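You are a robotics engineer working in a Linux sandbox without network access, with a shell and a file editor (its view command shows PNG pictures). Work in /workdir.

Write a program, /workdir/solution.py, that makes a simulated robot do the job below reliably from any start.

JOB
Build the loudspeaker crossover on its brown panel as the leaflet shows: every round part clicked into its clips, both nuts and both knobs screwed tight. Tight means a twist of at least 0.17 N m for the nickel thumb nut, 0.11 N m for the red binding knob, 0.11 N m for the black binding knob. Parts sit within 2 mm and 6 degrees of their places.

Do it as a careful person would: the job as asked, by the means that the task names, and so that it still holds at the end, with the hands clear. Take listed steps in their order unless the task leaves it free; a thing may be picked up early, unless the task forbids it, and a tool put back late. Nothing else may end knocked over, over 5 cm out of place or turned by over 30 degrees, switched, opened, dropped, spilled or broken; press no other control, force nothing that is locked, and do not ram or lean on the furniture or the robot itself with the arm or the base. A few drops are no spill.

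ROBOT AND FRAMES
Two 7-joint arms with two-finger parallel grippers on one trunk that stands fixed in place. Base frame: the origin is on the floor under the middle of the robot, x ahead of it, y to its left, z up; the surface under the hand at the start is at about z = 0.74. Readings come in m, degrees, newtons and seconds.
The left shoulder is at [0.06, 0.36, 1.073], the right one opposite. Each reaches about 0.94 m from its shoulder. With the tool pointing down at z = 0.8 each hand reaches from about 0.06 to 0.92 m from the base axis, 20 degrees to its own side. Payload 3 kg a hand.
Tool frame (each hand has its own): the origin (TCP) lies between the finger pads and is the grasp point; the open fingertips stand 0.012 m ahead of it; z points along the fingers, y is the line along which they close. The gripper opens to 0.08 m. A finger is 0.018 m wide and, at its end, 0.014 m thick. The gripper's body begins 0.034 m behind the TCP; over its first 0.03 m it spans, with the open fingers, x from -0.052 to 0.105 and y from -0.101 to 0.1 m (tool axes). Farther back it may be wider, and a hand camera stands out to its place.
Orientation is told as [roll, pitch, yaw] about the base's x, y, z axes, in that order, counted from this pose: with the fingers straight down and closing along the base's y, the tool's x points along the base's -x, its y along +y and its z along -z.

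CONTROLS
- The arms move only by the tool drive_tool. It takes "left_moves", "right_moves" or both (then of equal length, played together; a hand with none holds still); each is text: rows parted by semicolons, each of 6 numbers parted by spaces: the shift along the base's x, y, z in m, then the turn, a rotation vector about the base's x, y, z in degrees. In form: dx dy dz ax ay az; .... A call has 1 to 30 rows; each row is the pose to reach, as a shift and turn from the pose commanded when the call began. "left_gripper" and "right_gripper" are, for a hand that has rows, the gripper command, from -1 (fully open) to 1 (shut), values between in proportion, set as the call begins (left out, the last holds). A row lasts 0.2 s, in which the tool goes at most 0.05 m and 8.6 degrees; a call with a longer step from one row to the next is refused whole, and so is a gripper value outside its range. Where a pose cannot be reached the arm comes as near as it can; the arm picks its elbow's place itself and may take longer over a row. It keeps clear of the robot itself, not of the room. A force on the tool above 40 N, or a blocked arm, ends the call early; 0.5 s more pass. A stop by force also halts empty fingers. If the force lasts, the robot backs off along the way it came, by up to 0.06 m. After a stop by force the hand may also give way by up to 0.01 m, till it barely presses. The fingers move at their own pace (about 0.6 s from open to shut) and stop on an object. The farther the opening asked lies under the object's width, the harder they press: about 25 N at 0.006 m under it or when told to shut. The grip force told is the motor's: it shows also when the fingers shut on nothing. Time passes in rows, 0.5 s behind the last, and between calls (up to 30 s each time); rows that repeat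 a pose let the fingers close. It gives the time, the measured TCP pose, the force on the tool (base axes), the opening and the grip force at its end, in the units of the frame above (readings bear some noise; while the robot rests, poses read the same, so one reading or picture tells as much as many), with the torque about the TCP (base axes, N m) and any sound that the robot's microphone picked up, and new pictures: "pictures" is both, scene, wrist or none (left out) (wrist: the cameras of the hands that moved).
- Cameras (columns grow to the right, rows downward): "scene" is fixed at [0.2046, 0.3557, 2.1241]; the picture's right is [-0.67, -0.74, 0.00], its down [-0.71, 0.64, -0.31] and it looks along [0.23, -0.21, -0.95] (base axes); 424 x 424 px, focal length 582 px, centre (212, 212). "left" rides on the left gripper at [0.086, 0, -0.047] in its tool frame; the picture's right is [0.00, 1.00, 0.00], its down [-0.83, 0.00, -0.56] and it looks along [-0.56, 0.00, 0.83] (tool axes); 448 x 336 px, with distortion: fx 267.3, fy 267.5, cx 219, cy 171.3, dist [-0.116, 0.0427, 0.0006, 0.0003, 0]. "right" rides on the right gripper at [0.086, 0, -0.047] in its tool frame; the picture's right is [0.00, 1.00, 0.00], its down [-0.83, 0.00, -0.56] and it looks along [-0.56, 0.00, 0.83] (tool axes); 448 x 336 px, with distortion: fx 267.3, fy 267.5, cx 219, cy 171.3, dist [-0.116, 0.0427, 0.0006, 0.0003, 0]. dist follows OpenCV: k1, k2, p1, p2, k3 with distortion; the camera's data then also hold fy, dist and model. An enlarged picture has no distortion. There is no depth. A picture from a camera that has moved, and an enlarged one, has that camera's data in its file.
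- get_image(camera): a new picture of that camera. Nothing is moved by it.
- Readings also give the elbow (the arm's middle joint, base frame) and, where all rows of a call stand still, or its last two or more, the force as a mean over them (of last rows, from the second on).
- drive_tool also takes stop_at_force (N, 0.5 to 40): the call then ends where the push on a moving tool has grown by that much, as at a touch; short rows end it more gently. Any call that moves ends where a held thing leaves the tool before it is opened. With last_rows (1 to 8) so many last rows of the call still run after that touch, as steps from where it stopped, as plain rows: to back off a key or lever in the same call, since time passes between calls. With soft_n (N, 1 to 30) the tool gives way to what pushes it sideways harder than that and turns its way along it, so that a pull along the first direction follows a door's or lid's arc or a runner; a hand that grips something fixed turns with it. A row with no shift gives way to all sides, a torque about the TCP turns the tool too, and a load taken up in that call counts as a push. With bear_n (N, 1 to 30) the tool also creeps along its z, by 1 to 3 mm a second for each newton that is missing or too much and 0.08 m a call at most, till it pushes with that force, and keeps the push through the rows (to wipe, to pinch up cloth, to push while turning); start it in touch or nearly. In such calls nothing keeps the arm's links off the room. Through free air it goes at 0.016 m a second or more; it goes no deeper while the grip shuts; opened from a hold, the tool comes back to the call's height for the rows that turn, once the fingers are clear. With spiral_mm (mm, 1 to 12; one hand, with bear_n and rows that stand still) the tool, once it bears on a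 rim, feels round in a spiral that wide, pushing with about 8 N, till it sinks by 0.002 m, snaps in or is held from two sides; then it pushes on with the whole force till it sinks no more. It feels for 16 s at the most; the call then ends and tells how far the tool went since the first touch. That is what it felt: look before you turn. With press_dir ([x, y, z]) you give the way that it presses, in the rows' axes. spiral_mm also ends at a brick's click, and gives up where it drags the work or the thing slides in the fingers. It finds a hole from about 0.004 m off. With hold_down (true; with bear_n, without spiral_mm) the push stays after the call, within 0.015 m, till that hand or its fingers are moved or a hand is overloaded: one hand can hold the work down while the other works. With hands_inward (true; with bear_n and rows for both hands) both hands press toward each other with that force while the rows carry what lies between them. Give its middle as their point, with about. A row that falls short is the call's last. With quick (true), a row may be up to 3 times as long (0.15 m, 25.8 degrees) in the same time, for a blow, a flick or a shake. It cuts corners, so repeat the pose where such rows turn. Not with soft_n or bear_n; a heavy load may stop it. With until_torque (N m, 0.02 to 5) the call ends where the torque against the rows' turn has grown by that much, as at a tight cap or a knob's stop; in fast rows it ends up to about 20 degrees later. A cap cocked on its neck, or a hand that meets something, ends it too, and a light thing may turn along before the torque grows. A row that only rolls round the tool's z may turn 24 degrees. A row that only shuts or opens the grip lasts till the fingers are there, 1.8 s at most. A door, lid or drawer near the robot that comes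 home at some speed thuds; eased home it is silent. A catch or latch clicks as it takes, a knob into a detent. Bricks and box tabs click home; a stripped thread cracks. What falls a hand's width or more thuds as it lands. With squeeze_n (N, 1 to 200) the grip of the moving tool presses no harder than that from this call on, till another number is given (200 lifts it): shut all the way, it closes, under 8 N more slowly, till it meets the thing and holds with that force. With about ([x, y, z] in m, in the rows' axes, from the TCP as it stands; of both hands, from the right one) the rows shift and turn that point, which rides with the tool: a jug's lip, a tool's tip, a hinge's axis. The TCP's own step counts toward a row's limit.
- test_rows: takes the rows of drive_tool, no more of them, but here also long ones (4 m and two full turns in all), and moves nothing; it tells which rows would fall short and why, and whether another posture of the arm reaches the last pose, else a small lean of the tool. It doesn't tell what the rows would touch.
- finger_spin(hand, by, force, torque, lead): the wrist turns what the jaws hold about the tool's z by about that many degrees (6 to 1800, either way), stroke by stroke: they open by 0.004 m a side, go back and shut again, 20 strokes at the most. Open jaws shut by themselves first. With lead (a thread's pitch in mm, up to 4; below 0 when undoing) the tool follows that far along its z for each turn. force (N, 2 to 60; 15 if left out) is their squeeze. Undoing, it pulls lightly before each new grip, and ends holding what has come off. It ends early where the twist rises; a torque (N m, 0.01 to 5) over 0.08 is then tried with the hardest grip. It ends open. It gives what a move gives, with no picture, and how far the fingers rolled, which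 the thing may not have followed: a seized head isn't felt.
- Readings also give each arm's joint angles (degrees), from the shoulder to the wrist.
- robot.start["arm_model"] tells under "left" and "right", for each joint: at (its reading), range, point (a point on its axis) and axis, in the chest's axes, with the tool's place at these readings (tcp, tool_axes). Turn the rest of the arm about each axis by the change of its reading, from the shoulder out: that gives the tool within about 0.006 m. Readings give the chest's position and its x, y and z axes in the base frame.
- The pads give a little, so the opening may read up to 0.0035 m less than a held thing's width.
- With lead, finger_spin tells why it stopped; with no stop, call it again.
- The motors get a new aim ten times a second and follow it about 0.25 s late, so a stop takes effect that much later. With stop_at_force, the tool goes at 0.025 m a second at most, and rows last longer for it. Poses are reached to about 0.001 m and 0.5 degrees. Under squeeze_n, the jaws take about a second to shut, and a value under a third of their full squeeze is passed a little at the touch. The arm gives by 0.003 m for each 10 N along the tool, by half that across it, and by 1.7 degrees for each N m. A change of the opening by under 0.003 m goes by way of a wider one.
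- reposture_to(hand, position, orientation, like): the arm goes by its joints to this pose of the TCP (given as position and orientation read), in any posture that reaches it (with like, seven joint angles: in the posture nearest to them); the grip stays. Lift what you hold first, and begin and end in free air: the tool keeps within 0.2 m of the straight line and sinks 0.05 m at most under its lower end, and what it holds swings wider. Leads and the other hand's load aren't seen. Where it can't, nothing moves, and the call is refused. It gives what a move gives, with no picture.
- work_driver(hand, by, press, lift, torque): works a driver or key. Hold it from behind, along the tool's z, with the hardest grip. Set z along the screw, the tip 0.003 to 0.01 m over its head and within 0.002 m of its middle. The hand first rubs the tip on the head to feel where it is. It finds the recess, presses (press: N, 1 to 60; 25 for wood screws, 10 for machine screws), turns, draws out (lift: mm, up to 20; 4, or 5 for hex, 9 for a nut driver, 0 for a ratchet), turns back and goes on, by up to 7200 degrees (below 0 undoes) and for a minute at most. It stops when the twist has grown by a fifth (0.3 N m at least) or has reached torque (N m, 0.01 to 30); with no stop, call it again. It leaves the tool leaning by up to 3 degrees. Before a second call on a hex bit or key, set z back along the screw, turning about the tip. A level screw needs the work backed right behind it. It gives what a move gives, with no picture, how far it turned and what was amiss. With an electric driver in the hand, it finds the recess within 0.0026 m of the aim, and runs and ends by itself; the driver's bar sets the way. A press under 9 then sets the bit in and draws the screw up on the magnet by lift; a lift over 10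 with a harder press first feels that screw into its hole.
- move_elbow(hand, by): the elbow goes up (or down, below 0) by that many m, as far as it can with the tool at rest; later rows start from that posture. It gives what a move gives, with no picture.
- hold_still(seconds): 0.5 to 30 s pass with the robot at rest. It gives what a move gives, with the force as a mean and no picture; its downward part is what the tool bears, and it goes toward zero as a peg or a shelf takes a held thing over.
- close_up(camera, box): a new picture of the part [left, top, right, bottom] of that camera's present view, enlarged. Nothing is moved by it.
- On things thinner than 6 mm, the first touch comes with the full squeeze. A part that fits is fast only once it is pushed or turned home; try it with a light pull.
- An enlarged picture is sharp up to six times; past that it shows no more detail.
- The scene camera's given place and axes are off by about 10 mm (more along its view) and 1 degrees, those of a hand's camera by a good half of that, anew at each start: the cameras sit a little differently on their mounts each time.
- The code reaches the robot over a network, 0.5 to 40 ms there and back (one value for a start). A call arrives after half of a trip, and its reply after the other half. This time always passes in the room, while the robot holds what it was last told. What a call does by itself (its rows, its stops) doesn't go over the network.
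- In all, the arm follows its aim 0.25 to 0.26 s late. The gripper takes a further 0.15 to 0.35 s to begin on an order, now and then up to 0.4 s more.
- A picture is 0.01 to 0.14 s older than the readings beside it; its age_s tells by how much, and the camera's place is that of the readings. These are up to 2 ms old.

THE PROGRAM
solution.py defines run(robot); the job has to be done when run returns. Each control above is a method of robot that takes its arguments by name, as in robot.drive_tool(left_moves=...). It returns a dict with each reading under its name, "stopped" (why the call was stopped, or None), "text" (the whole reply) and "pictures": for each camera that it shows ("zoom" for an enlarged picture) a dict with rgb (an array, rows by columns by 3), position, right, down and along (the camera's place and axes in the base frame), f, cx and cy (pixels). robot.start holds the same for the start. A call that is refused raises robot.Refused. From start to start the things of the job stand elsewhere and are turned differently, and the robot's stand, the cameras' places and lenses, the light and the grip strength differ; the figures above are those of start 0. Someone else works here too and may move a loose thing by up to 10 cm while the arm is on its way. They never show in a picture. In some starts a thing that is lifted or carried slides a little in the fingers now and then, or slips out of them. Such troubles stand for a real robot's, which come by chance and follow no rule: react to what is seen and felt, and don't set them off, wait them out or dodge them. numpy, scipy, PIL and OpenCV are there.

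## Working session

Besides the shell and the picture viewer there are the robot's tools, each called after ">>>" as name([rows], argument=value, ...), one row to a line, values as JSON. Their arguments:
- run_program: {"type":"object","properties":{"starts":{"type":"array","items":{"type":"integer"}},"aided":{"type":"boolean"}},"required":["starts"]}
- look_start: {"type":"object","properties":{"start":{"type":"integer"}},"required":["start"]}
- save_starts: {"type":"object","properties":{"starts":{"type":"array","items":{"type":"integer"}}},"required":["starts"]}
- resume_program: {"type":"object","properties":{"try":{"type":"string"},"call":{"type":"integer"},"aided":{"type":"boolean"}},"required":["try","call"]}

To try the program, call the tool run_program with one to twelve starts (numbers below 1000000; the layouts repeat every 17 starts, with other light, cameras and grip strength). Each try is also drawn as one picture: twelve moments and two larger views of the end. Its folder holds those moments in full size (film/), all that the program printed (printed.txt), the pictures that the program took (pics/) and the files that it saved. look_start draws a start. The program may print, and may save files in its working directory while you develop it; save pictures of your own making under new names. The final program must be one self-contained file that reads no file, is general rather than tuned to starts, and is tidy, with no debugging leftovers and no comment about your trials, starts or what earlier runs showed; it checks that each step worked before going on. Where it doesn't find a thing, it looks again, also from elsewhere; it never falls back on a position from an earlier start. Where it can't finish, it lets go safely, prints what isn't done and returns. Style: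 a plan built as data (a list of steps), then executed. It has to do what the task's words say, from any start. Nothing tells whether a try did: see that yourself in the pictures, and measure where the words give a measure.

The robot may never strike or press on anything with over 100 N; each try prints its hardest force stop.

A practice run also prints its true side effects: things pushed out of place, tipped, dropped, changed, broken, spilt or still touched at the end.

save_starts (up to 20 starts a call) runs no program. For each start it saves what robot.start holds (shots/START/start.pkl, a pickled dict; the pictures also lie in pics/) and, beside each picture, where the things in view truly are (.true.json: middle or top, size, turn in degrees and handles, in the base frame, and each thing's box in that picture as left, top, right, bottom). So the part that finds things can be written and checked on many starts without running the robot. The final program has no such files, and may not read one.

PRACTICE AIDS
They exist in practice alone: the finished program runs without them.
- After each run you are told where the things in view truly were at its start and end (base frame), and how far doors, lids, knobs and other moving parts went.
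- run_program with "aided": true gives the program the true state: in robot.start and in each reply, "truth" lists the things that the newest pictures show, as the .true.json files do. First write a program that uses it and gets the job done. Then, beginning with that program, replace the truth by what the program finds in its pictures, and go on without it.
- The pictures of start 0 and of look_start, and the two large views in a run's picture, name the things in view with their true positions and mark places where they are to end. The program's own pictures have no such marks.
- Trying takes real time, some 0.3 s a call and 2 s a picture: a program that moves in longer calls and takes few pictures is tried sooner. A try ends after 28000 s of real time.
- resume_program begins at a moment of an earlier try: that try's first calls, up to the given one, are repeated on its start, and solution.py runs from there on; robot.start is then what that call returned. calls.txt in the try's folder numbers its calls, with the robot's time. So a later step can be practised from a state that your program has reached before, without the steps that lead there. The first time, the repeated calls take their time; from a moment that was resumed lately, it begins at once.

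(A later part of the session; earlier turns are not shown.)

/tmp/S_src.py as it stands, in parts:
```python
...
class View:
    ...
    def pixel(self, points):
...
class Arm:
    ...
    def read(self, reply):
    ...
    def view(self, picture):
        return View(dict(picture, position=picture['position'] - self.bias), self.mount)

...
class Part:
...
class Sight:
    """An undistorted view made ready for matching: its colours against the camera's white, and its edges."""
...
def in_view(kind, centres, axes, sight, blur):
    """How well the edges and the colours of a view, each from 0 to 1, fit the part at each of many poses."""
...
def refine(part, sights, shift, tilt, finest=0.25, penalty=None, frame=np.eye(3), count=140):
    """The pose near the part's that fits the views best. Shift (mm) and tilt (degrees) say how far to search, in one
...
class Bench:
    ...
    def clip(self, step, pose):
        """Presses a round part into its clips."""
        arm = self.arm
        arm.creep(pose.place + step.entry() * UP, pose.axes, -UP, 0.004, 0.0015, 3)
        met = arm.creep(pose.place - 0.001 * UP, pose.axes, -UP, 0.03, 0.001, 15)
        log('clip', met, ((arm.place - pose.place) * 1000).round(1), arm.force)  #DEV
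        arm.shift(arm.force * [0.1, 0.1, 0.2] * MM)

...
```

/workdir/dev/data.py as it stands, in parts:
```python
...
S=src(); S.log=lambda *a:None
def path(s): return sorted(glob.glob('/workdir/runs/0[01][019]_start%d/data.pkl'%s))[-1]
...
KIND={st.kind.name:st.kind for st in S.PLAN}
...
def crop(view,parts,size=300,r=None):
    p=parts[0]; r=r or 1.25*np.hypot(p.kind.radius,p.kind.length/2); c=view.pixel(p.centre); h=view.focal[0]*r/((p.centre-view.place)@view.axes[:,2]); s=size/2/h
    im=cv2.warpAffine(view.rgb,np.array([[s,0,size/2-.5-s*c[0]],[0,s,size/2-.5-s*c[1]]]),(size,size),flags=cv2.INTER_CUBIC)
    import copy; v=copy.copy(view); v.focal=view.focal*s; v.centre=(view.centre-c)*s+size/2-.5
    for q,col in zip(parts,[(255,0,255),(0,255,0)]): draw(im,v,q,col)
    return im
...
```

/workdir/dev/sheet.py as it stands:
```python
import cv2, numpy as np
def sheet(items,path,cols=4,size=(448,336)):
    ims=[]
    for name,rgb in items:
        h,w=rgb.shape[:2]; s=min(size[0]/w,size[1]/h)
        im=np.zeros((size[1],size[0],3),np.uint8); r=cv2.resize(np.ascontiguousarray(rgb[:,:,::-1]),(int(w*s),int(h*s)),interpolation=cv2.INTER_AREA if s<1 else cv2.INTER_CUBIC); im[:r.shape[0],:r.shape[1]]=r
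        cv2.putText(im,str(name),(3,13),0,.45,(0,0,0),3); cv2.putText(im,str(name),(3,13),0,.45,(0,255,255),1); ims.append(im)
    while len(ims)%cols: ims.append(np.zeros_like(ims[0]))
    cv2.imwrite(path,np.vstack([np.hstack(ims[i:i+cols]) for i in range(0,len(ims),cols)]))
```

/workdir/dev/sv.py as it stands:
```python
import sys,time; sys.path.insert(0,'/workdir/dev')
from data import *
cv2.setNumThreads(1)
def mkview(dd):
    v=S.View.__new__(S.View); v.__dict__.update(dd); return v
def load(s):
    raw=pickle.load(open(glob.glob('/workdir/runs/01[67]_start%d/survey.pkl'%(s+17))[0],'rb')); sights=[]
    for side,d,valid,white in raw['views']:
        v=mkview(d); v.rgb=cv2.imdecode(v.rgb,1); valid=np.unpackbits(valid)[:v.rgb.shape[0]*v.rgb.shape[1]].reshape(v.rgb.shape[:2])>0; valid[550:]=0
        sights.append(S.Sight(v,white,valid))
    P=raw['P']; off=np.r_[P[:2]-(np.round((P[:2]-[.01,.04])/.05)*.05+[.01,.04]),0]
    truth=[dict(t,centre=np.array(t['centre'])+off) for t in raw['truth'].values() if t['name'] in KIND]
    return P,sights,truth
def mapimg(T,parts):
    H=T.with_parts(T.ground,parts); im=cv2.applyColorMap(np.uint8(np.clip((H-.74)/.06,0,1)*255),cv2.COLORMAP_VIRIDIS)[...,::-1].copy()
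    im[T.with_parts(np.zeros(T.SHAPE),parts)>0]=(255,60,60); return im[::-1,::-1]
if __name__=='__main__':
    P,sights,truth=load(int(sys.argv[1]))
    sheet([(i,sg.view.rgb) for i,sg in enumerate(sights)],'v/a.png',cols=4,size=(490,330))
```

View /workdir/v/a.png

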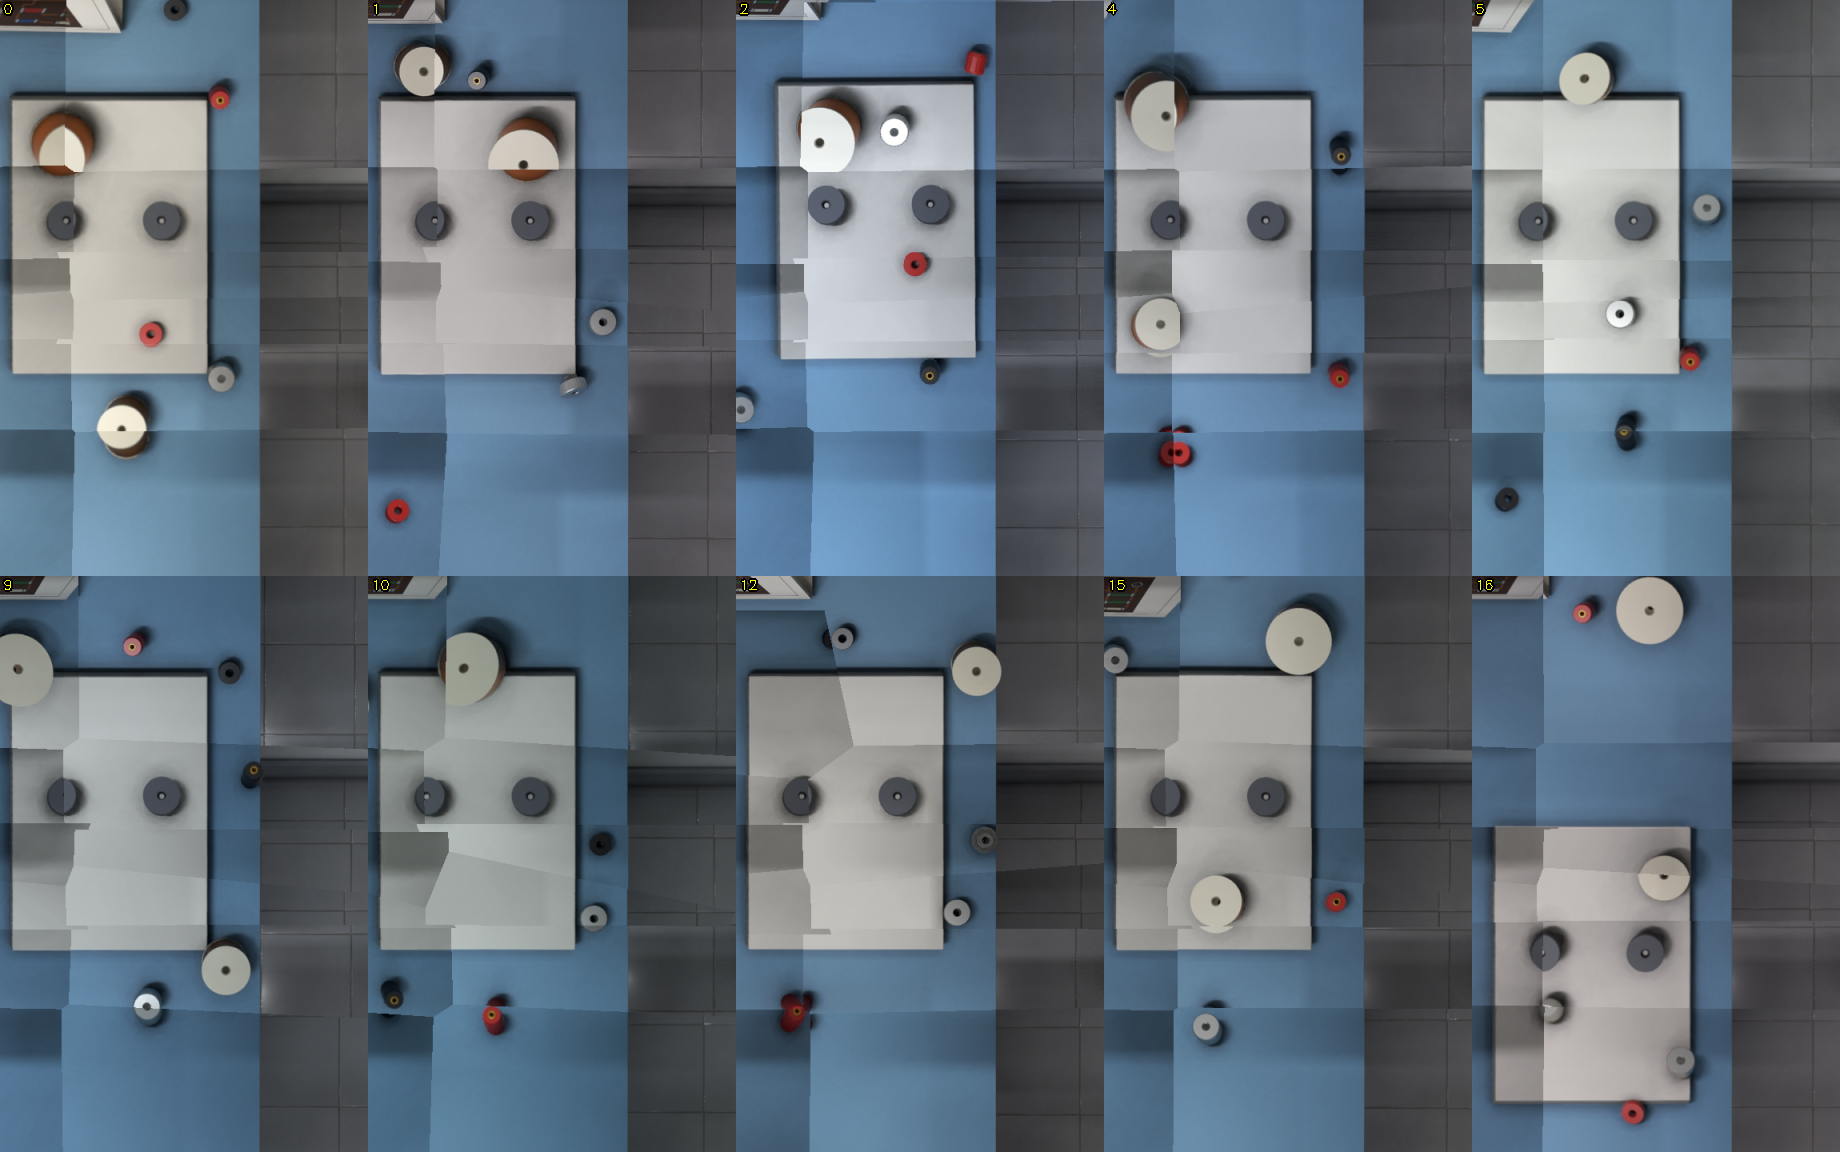

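```bash
cd /workdir && cat >> dev/sv.py <<'E'
def kviews(f):
    r=pickle.load(open(f,'rb')); out=[]
    for d,valid,white in r['views']:
        v=mkview(d); v.rgb=cv2.imdecode(v.rgb,1); valid=np.unpackbits(valid)[:v.rgb.shape[0]*v.rgb.shape[1]].reshape(v.rgb.shape[:2])>0
        out.append(S.Sight(v,white,valid))
    return r,out
E
python3 - <<'E'
import re
s=open('/workdir/dev/sv.py').read()
a=s.index("if __name__"); b=s.index("def kviews")
open('/workdir/dev/sv.py','w').write(s[:a]+s[b:])
E
cat > dev/t15.py <<'E'
import sys; sys.path.insert(0,'/workdir/dev')
from sv import *
items=[]
for f,i in (('021_start2/k0386',0),('021_start2/k0327',1),('021_start2/k0375',0),('021_start0/k0222',0),('021_start0/k0177',1),('021_start0/k0247',1)):
    r,sg=kviews('runs/%s_look.pkl'%f); items.append((f,sg[i].view.rgb)); print(sg[i].view.rgb.shape)
sheet(items,'v/a.png',cols=3,size=(640,480))
E
python3 dev/t15.py
```

```text
(333, 448, 3)
(333, 448, 3)
(333, 448, 3)
(333, 448, 3)
(333, 448, 3)
(333, 448, 3)
```

View /workdir/v/a.png

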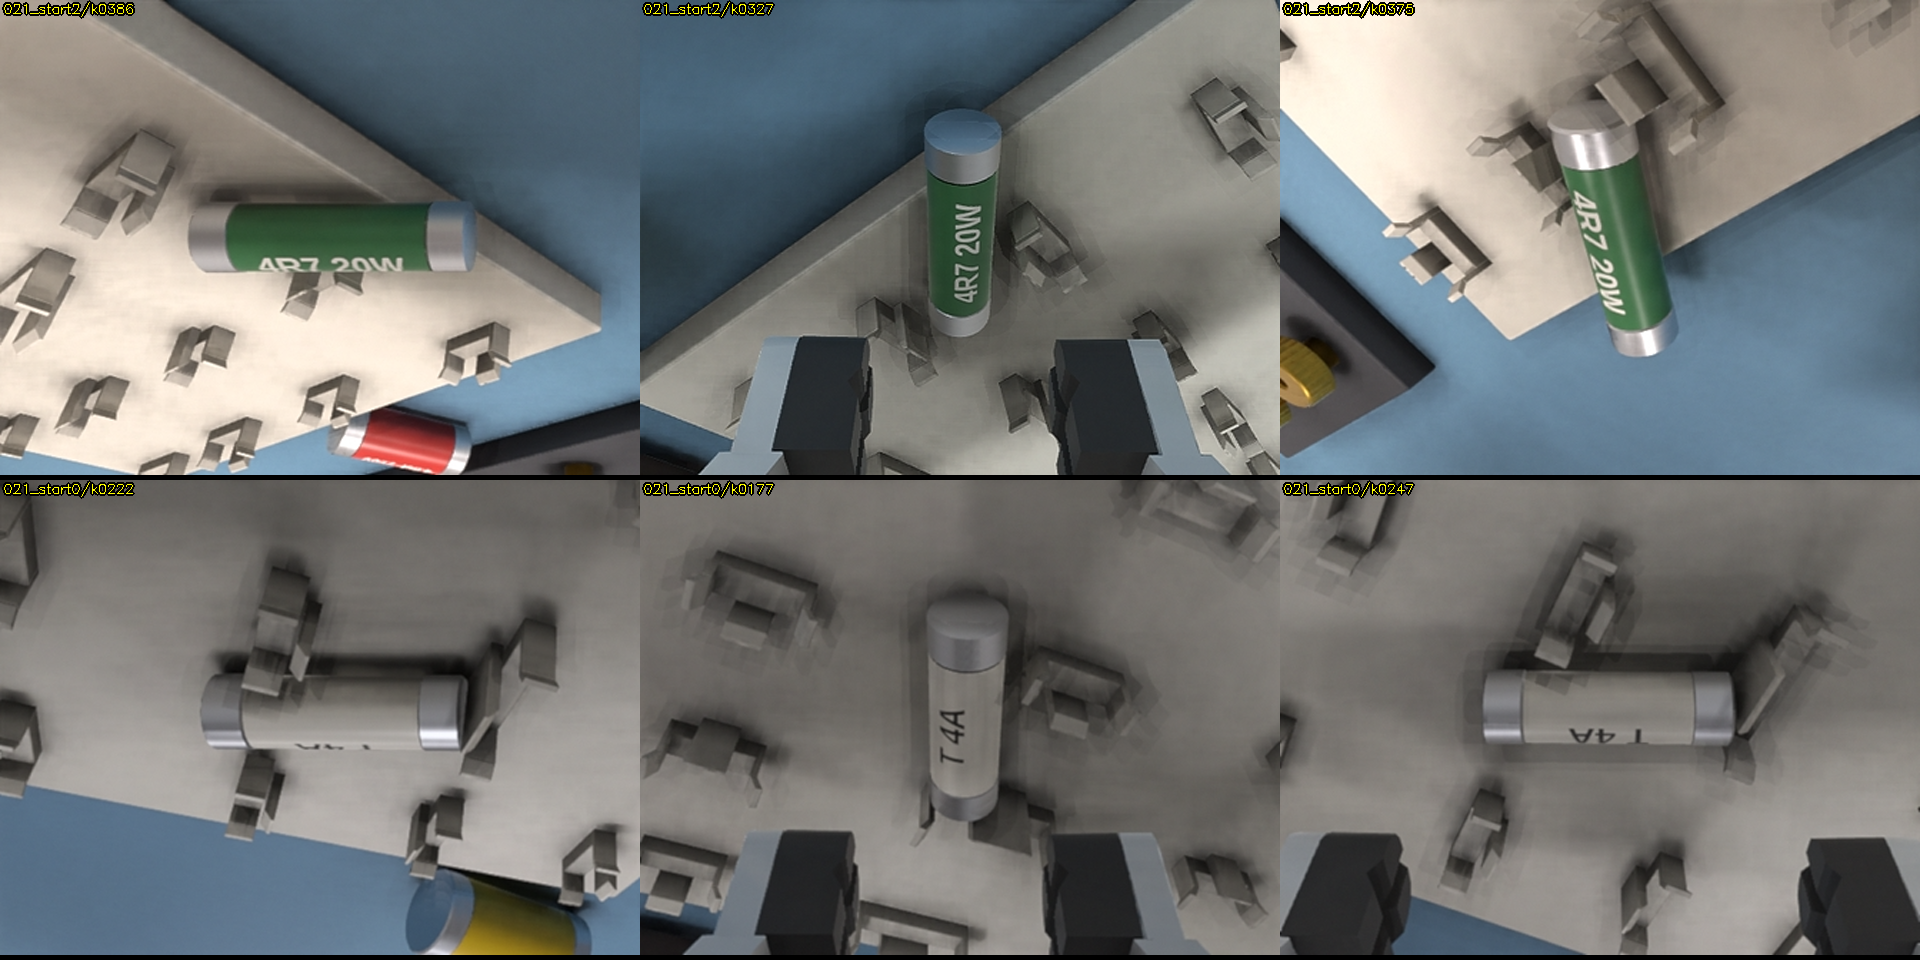

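```bash
cd /workdir && cat > dev/t15.py <<'E'
import sys; sys.path.insert(0,'/workdir/dev')
from sv import *
items=[]
CR=[(90,42.5,12,58),(30,42.5,10,50),(30,-42.5,8,46),(-30,42.5,7,52),(-30,-42.5,13,56),(-90,42.5,7,52),(-90,-42.5,7,46)]
T=np.array([.56+float(sys.argv[1]),.04+float(sys.argv[2]),.752]); H=eval('lambda r:'+sys.argv[3])
def line(im,v,a,b,col,k=2):
    p,q=[tuple(np.int32(((v.pixel(T+np.array(x)*.001)+.5)*k-.5)*16).tolist()) for x in (a,b)]
    if max(map(abs,p+q))<1e5: cv2.line(im,p,q,col,1,cv2.LINE_AA,4)
for f,i in (('021_start2/k0386',0),('021_start2/k0327',1),('021_start2/k0375',0),('021_start0/k0222',0),('021_start0/k0177',1),('021_start2/k0408',0)):
    r,sg=kviews('runs/%s_look.pkl'%f); v=sg[i].view; im=cv2.resize(v.rgb,None,fx=2,fy=2,interpolation=cv2.INTER_CUBIC)
    C=[(120,85,0),(120,-85,0),(-120,-85,0),(-120,85,0)]
    for a,b in zip(C,C[1:]+C[:1]): line(im,v,a,b,(255,255,0))
    for x,y,r,L in CR:
        for s in (-1,1):
            for w in (-1,1):
                line(im,v,(x+w*(r+4),y+s*(L/2-1),H(r)),(x+w*(r+4),y+s*(L/2-6),H(r)),(255,0,0))
                line(im,v,(x+w*(r+1.5),y+s*(L/2-1),0),(x+w*(r+1.5),y+s*(L/2-6),0),(0,255,0))
            line(im,v,(x-r*.5,y+s*(L/2+3),H(r)),(x+r*.5,y+s*(L/2+3),H(r)),(255,0,255))
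    items.append((f,im))
sheet(items,'v/a.png',cols=3,size=(660,495))
E
python3 dev/t15.py .035 .243 "1.7*r+1"
```

```text
(no output)
```

View /workdir/v/a.png

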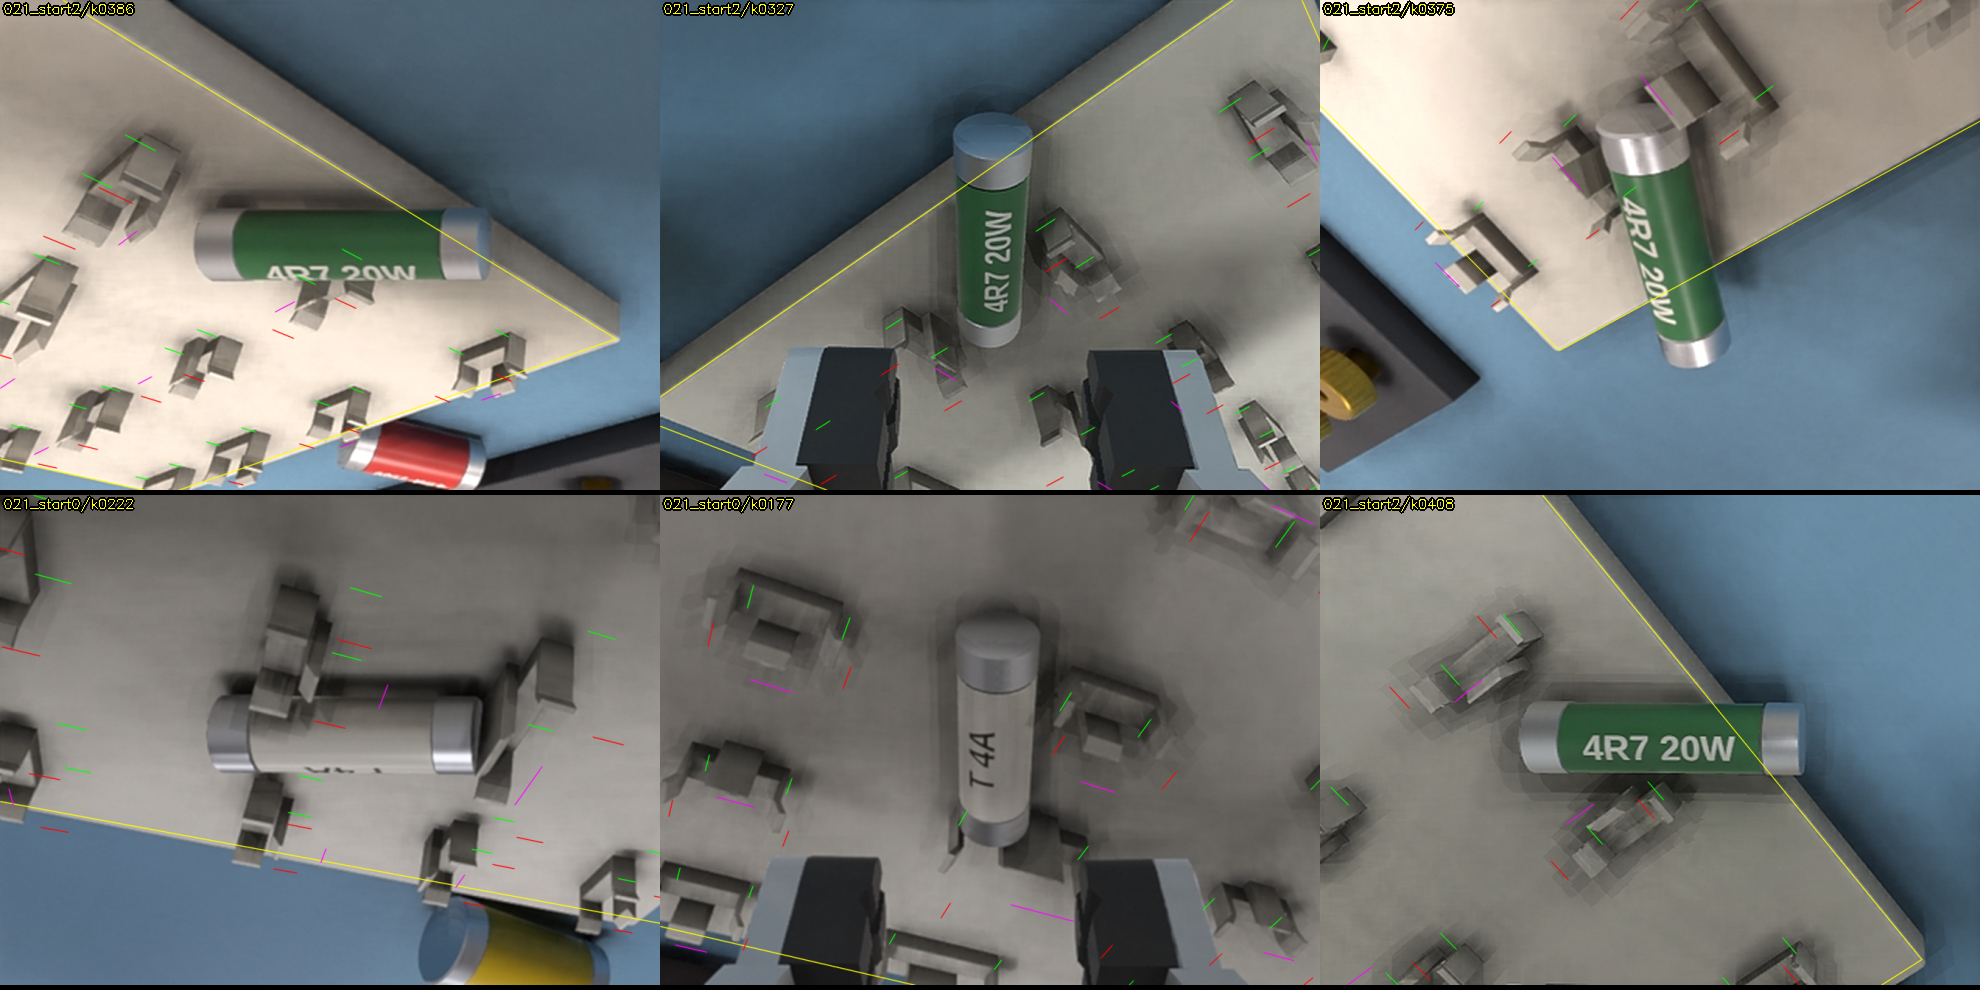

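```bash
cd /workdir && python3 - <<'E'
import sys,glob,cv2,numpy as np
sys.path.insert(0,'dev')
from sheet import sheet
items=[]
for n in ('1222_look','1265_look','1274_hold','128?_hold','1557_look','156?_hold','157?_hold','1689_look','1713_look','1719_look','1741_look'):
    for f in sorted(glob.glob('runs/021_start16/k%s.jpg'%n))[:1]:
        im=cv2.imread(f)[...,::-1]
        for i in range(im.shape[1]//448): items.append((f[-13:-4],im[:,448*i:448*i+448].copy()))
sheet(items,'v/a.png',cols=6,size=(330,248))
E
awk -F/ '$1>=1190 && $1<=1261' runs/021_start16/log.txt | grep -v "stop:" | cut -c1-160
```

```text
1190/1054 look clamp disc 0.95 moved [-0.  -0.8  0.3] [ 0.01 -0.   -1.  ] TRUE err [ 0.7 -0.3  0.3] tilt 0
1195/1059 down False [ 0.4 -0.3 -0.2] [ 1.5 -0.2  0.2]
1198/1061 hold 0.73 [-0.3 -0.2  8.7] skew 0.7 was [ 0.  -0.   8.8] w 0.031 TRUE err [ 0.7 -0.2 -0.4] tilt 1
1204/1064 track 59 [ 0.4 -0.1  0.   1.3] 
1205/1064 hold 0.65 [-1.   0.1  8.8] skew 1.0 was [-0.3 -0.2  8.7] w 0.031 TRUE err [ 1.8  0.3 -0.7] tilt 2
1207/1065 hold 0.62 [-1.1  0.1  9. ] skew 0.9 was [-1.   0.1  8.8] w 0.031 TRUE err [ 0.9  0.6 -0.7] tilt 2
1215/1073 slip True [-0.5  0.  10.1] [-0.4  0.1 -0.1]
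1216/1074 slip True [-0.6 -0.1  9.7] [0.3 0.  0.3]
1222/1079 look clamp disc 0.83 moved [-3.  -0.4 -0.6] [-0.01 -0.01  1.  ] TRUE err [ 0.3 -0.5 -0.1] tilt 0
1226/1079 track 49 [0.1 0.3 0.  1.6] 
1226/1079 inspect [-3.  -0.8 -0.6] 0.8
1226/1079 TROUBLE the clamp disc does not sit in its place
1227/1080 grasp right cost 18.3 [ 0.6103 -0.0037  0.7874] [ 1. -0.  0.] 146.0 held [-0.   0.  11.5]
1231/1084 look clamp disc 0.87 moved [-0.   0.2  0.8] [-0.02  0.    1.  ] TRUE err [ 0.3 -0.3  0.6] tilt 0
1234/1087 down False [ 0.3  1.2 -0.3] [ 0.6 -0.3  0.9]
1237/1090 hold 0.77 [ 0.7 -0.3 11.3] skew -0.9 was [ 0.2 -0.  11.3] w 0.0311 TRUE err [ 0.7 -0.4  0.1] tilt 0
1243/1095 track 94 [ -3.4   1.1   0.  -39. ] 
1244/1095 hold 0.69 [-0.3 -0.3 11.9] skew 0.6 was [ 0.7 -0.3 11.3] w 0.0311 TRUE err [ 1.5  0.8 -0.7] tilt 1
1246/1096 hold 0.68 [-0.7  0.2 12.1] skew 0.6 was [-0.3 -0.3 11.9] w 0.0311 TRUE err [ 0.7  0.  -0.9] tilt 1
1250/1101 slip True [0.8 0.3 7.8] [ 1.2  0.3 -0.6]
1251/1102 slip True [0.8 0.3 7.8] [ 1.8  0.1 -0.9]
1257/1106 look clamp disc 0.87 moved [0.1 0.2 0.1] [-0.    0.02  1.  ] TRUE err [0.4 0.6 0.6] tilt 0
1261/1106 track 96 [ 0.6 -0.   0.   4.4] 
1261/1106 inspect [-0.4 -0.   0.1] 0.9
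1261/1106 STEP nickel thumb nut (46, 88)
1261/1106 grasp right cost 3.7 [ 0.4239 -0.2274  0.7692] [ 0. -0.  0.] 5.0 held [-0.  0. 10.]
```

View /workdir/v/a.png

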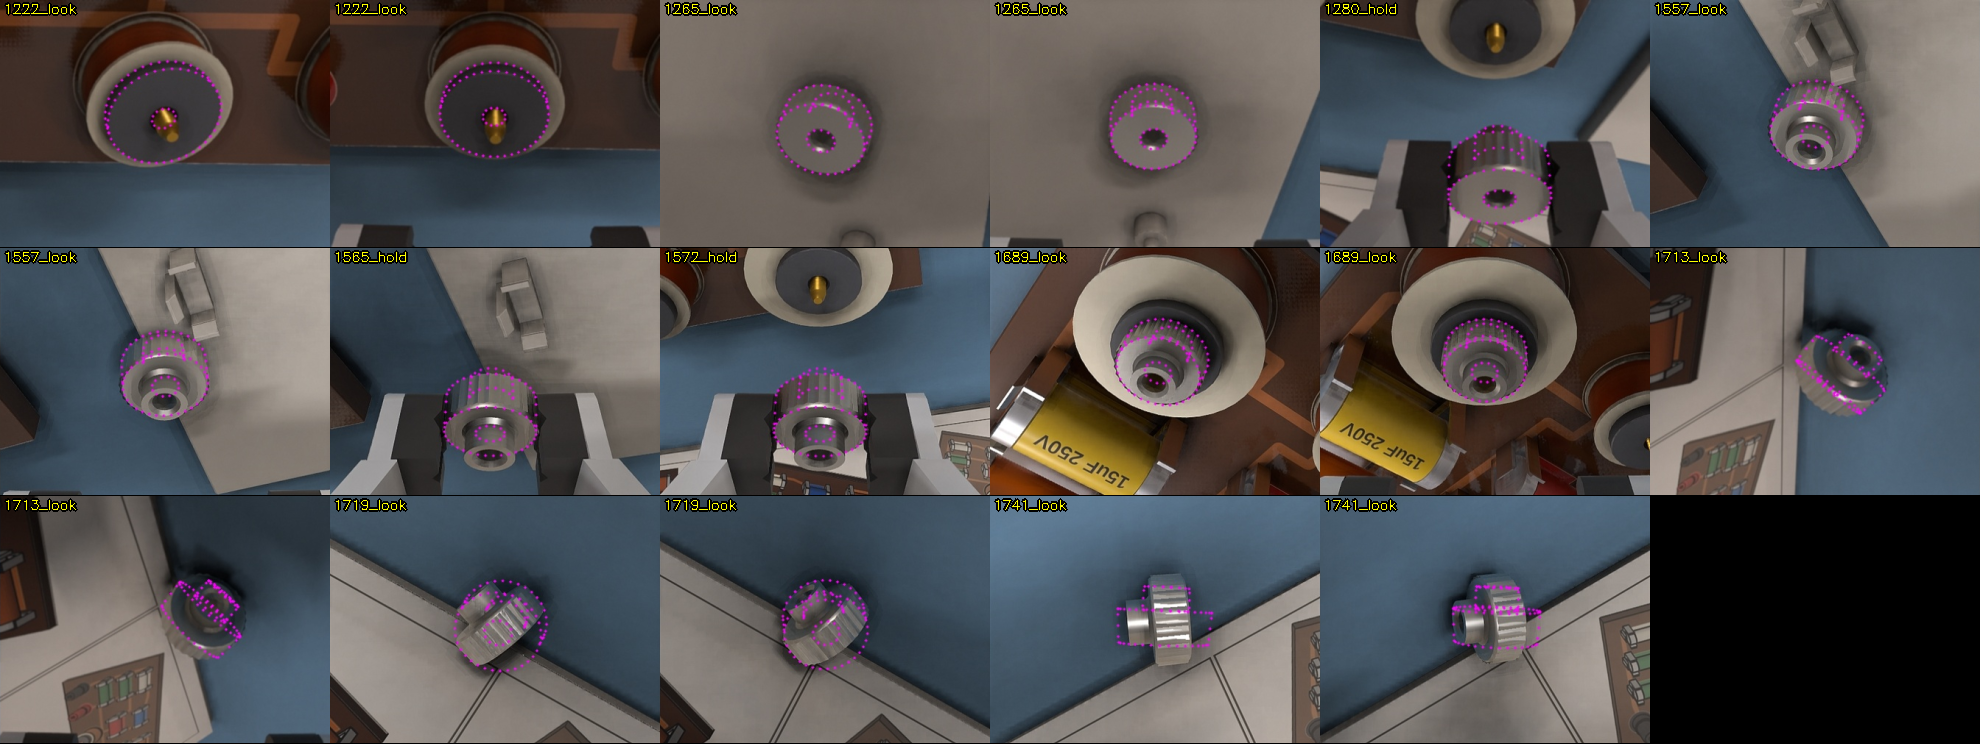

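```bash
cd /workdir && cat dev/tune.py | head -40; cat > dev/t16.py <<'E'
import sys; sys.path.insert(0,'/workdir/dev')
from sv import *
items=[]
for n in ('1265_look','1280_hold','1557_look','1565_hold','1689_look','1713_look','1719_look','1741_look'):
    r,sg=kviews('runs/021_start16/k%s.pkl'%n); t=r['truth']; name,c,a,m=r['part']; p=S.Part(KIND[name],c,a)
    ax={0:S.UP,1:S.UP,180:-S.UP,179:-S.UP}.get(t['tilt'])
    if ax is None:
        c=[S.refine(S.Part(p.kind,np.array(t['centre']),np.array([np.cos(y),np.sin(y),0])),sg,1,8,.5) for y in np.radians(np.arange(0,360,20))]
        q=max([q for q in c if np.linalg.norm(q.centre-t['centre'])<.0025 and abs(q.axis[2])<.2],key=lambda q:q.match)
    else: q=S.refine(S.Part(p.kind,np.array(t['centre']),ax),sg,.7,2)
    f=lambda p:np.array([S.in_view(p.kind,p.centre[None],p.axis[None],s,.5) for s in sg]).round(2).ravel()
    print(n,'found',f(p),'true',f(q),q.axis.round(2),((q.centre-t['centre'])*1000).round(1))
    for s in sg:
        items.append((n,crop(s.view,[q],300)))
        v=mkview(dict(s.view.__dict__)); v.rgb=np.uint8(np.repeat(np.linalg.norm(s.edges,axis=2)[...,None],3,2).clip(0,1)*255); items.append((n,crop(v,[q],300)))
sheet(items,'v/a.png',cols=8,size=(250,250))
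E
OMP_NUM_THREADS=1 python3 dev/t16.py
```

```text
import sys,time; sys.path.insert(0,'/workdir/dev')
from data import *
def mkview(dd):
    v=S.View.__new__(S.View); v.__dict__.update(dd); return v
SET=pickle.load(open('/workdir/dev/set.pkl','rb'))
def wh(e): return e['ref'][1]-np.array([-.55,.26,-.14])
def flat(e):
    t=e['t']; k=KIND[t['name']]; h=2*k.radius if k.rod else k.length
    return t['tilt']<3 and abs(t['foot_top_z'][1]-t['foot_top_z'][0]-h)<.0012 and min(abs(t['foot_top_z'][0]-z) for z in(.74,.752,.76))<.0006
def start(e,k):
    h=k.radius if k.rod else k.length/2
    return S.Part(k,np.r_[e['centre'][:2],e['centre'][2]-e['t']['centre'][2]+e['t']['foot_top_z'][0]+h],e['axis'])
def tune(names,make,x0,rounds=3):
    es=[e for e in SET if e['t']['name'] in names and flat(e)][::max(1,len(names)//2)]
    ss=[[S.Sight(mkview(v),wh(e)) for v in e['views']] for e in es]
    p0=[start(e,KIND[e['t']['name']]) for e in es]; ps=list(p0); x=np.array(x0,float)
    for r in range(rounds):
        ks={n:make(n,x) for n in names}
        for i,(p,q) in enumerate(zip(ps,p0)):
            pen=lambda c,a: .05*((c[:,2]-q.centre[2])/.0007)**2+.05*((np.abs(a[:,2]) if q.kind.rod else np.hypot(a[:,0],a[:,1]))/.01)**2
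            ps[i]=S.refine(S.Part(ks[p.kind.name],p.centre,p.axis),ss[i],1 if r==0 else .4,1.5,.15,pen)
        good=[i for i,p in enumerate(ps) if p.match>.5]
        def f(x):
            ks={n:make(n,x) for n in names}
            return np.mean([S.in_view(ks[ps[i].kind.name],ps[i].centre[None],ps[i].axis[None],s,.2)[0][0] for i in good for s in ss[i]])
        for j in range(len(x)):
            c=np.arange(-.9,.91,.15) if r<2 else np.arange(-.3,.31,.05); x[j]+=c[np.argmax([f(x+np.eye(len(x))[j]*dx) for dx in c])]
    ks={n:make(n,x) for n in names}
    fr=[S.refine(S.Part(ks[ps[i].kind.name],ps[i].centre,ps[i].axis),ss[i],1,3,.2) for i in good]
    dz=np.array([(p.centre-p0[i].centre)[2]*1000 for p,i in zip(fr,good)]); ta=np.array([abs(S.angle_between(p.axis,S.UP)-90*p.kind.rod) for p in fr])
    print(names[0],len(es),len(good),x.round(2),round(f(x),3),'free dz %.2f+-%.2f tilt %.1f max %.1f'%(dz.mean(),dz.std(),ta.mean(),ta.max()),flush=True)
if __name__=='__main__':
    K=S.Kind; M=S.mirrored
    def dims(n): k=KIND[n]; return round(k.radius*2000)/2,round(k.length*1000)/2,k.colour
    def rod(n,x): r,h,c=dims(n); return K(n,c,M([(0,-h+x[1],'metal'),(r-x[0],-h+x[1],'metal'),(r-x[2],x[3]-h,c)]),rod=True)
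    def ring(n,x): r,h,c=dims(n); return K(n,c,M([(0,-h+x[3],'hole'),(x[2],-h+x[3],c),(r-x[0],-h+x[1],c)]))
    def coil(n,x): r,h,c=dims(n); return K(n,c,M([(0,-h+x[3],'hole'),(x[2],-h+x[3],c),(r-x[0],-h+x[1],c),(r-x[4],x[5]-h,'copper')]))
    def knob(n,x): r,h,c=dims(n); return K(n,c,[(0,-9,'hole'),(4,-9,c),(x[0],x[1],c),(x[0],x[2],c),(x[3],x[4],c),(x[5],x[6],'brass'),(x[7],x[6],'hole'),(0,x[6],None)])
    def nut(n,x): c='metal'; return K(n,c,[(0,-7.5,'hole'),(3.6,-7.5,c),(6,-7.5,c),(6,x[1],c),(x[0],x[1],c),(x[0],x[2],c),(x[3],x[4],'hole'),(0,x[4],None)])
    N=[k.name for k in S.KINDS]
1265_look found [0.9  0.97 0.92 0.97] true [0.9  0.97 0.92 0.97] [-0.    0.02  1.  ] [ 0.7 -0.4  0.7]
1280_hold found [0.84 0.89] true [0.83 0.89] [-0.01 -0.    1.  ] [ 0.2 -0.4 -0.3]
1557_look found [0.77 0.86 0.78 0.87] true [0.75 0.89 0.69 0.87] [-0.07  0.06 -1.  ] [ 0.  -0.3  1.1]
1565_hold found [0.66 0.72] true [0.67 0.72] [ 0.    0.02 -1.  ] [-1.2 -0.   0.8]
1689_look found [0.77 0.77 0.75 0.72] true [0.71 0.82 0.75 0.75] [ 0.01 -0.02 -1.  ] [ 0.2 -0.4 -0.1]
1713_look found [0.57 0.88 0.5  0.7 ] true [0.66 0.54 0.7  0.44] [0.47 0.88 0.05] [ 0.2  0.8 -0.1]
1719_look found [0.5  0.73 0.63 0.75] true [0.77 0.82 0.74 0.7 ] [0.46 0.89 0.02] [-0.7  0.2  0.1]
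1741_look found [0.54 0.8  0.45 0.83] true [0.77 0.79 0.56 0.67] [0.46 0.89 0.01] [-0.7  0.1 -0.5]
```

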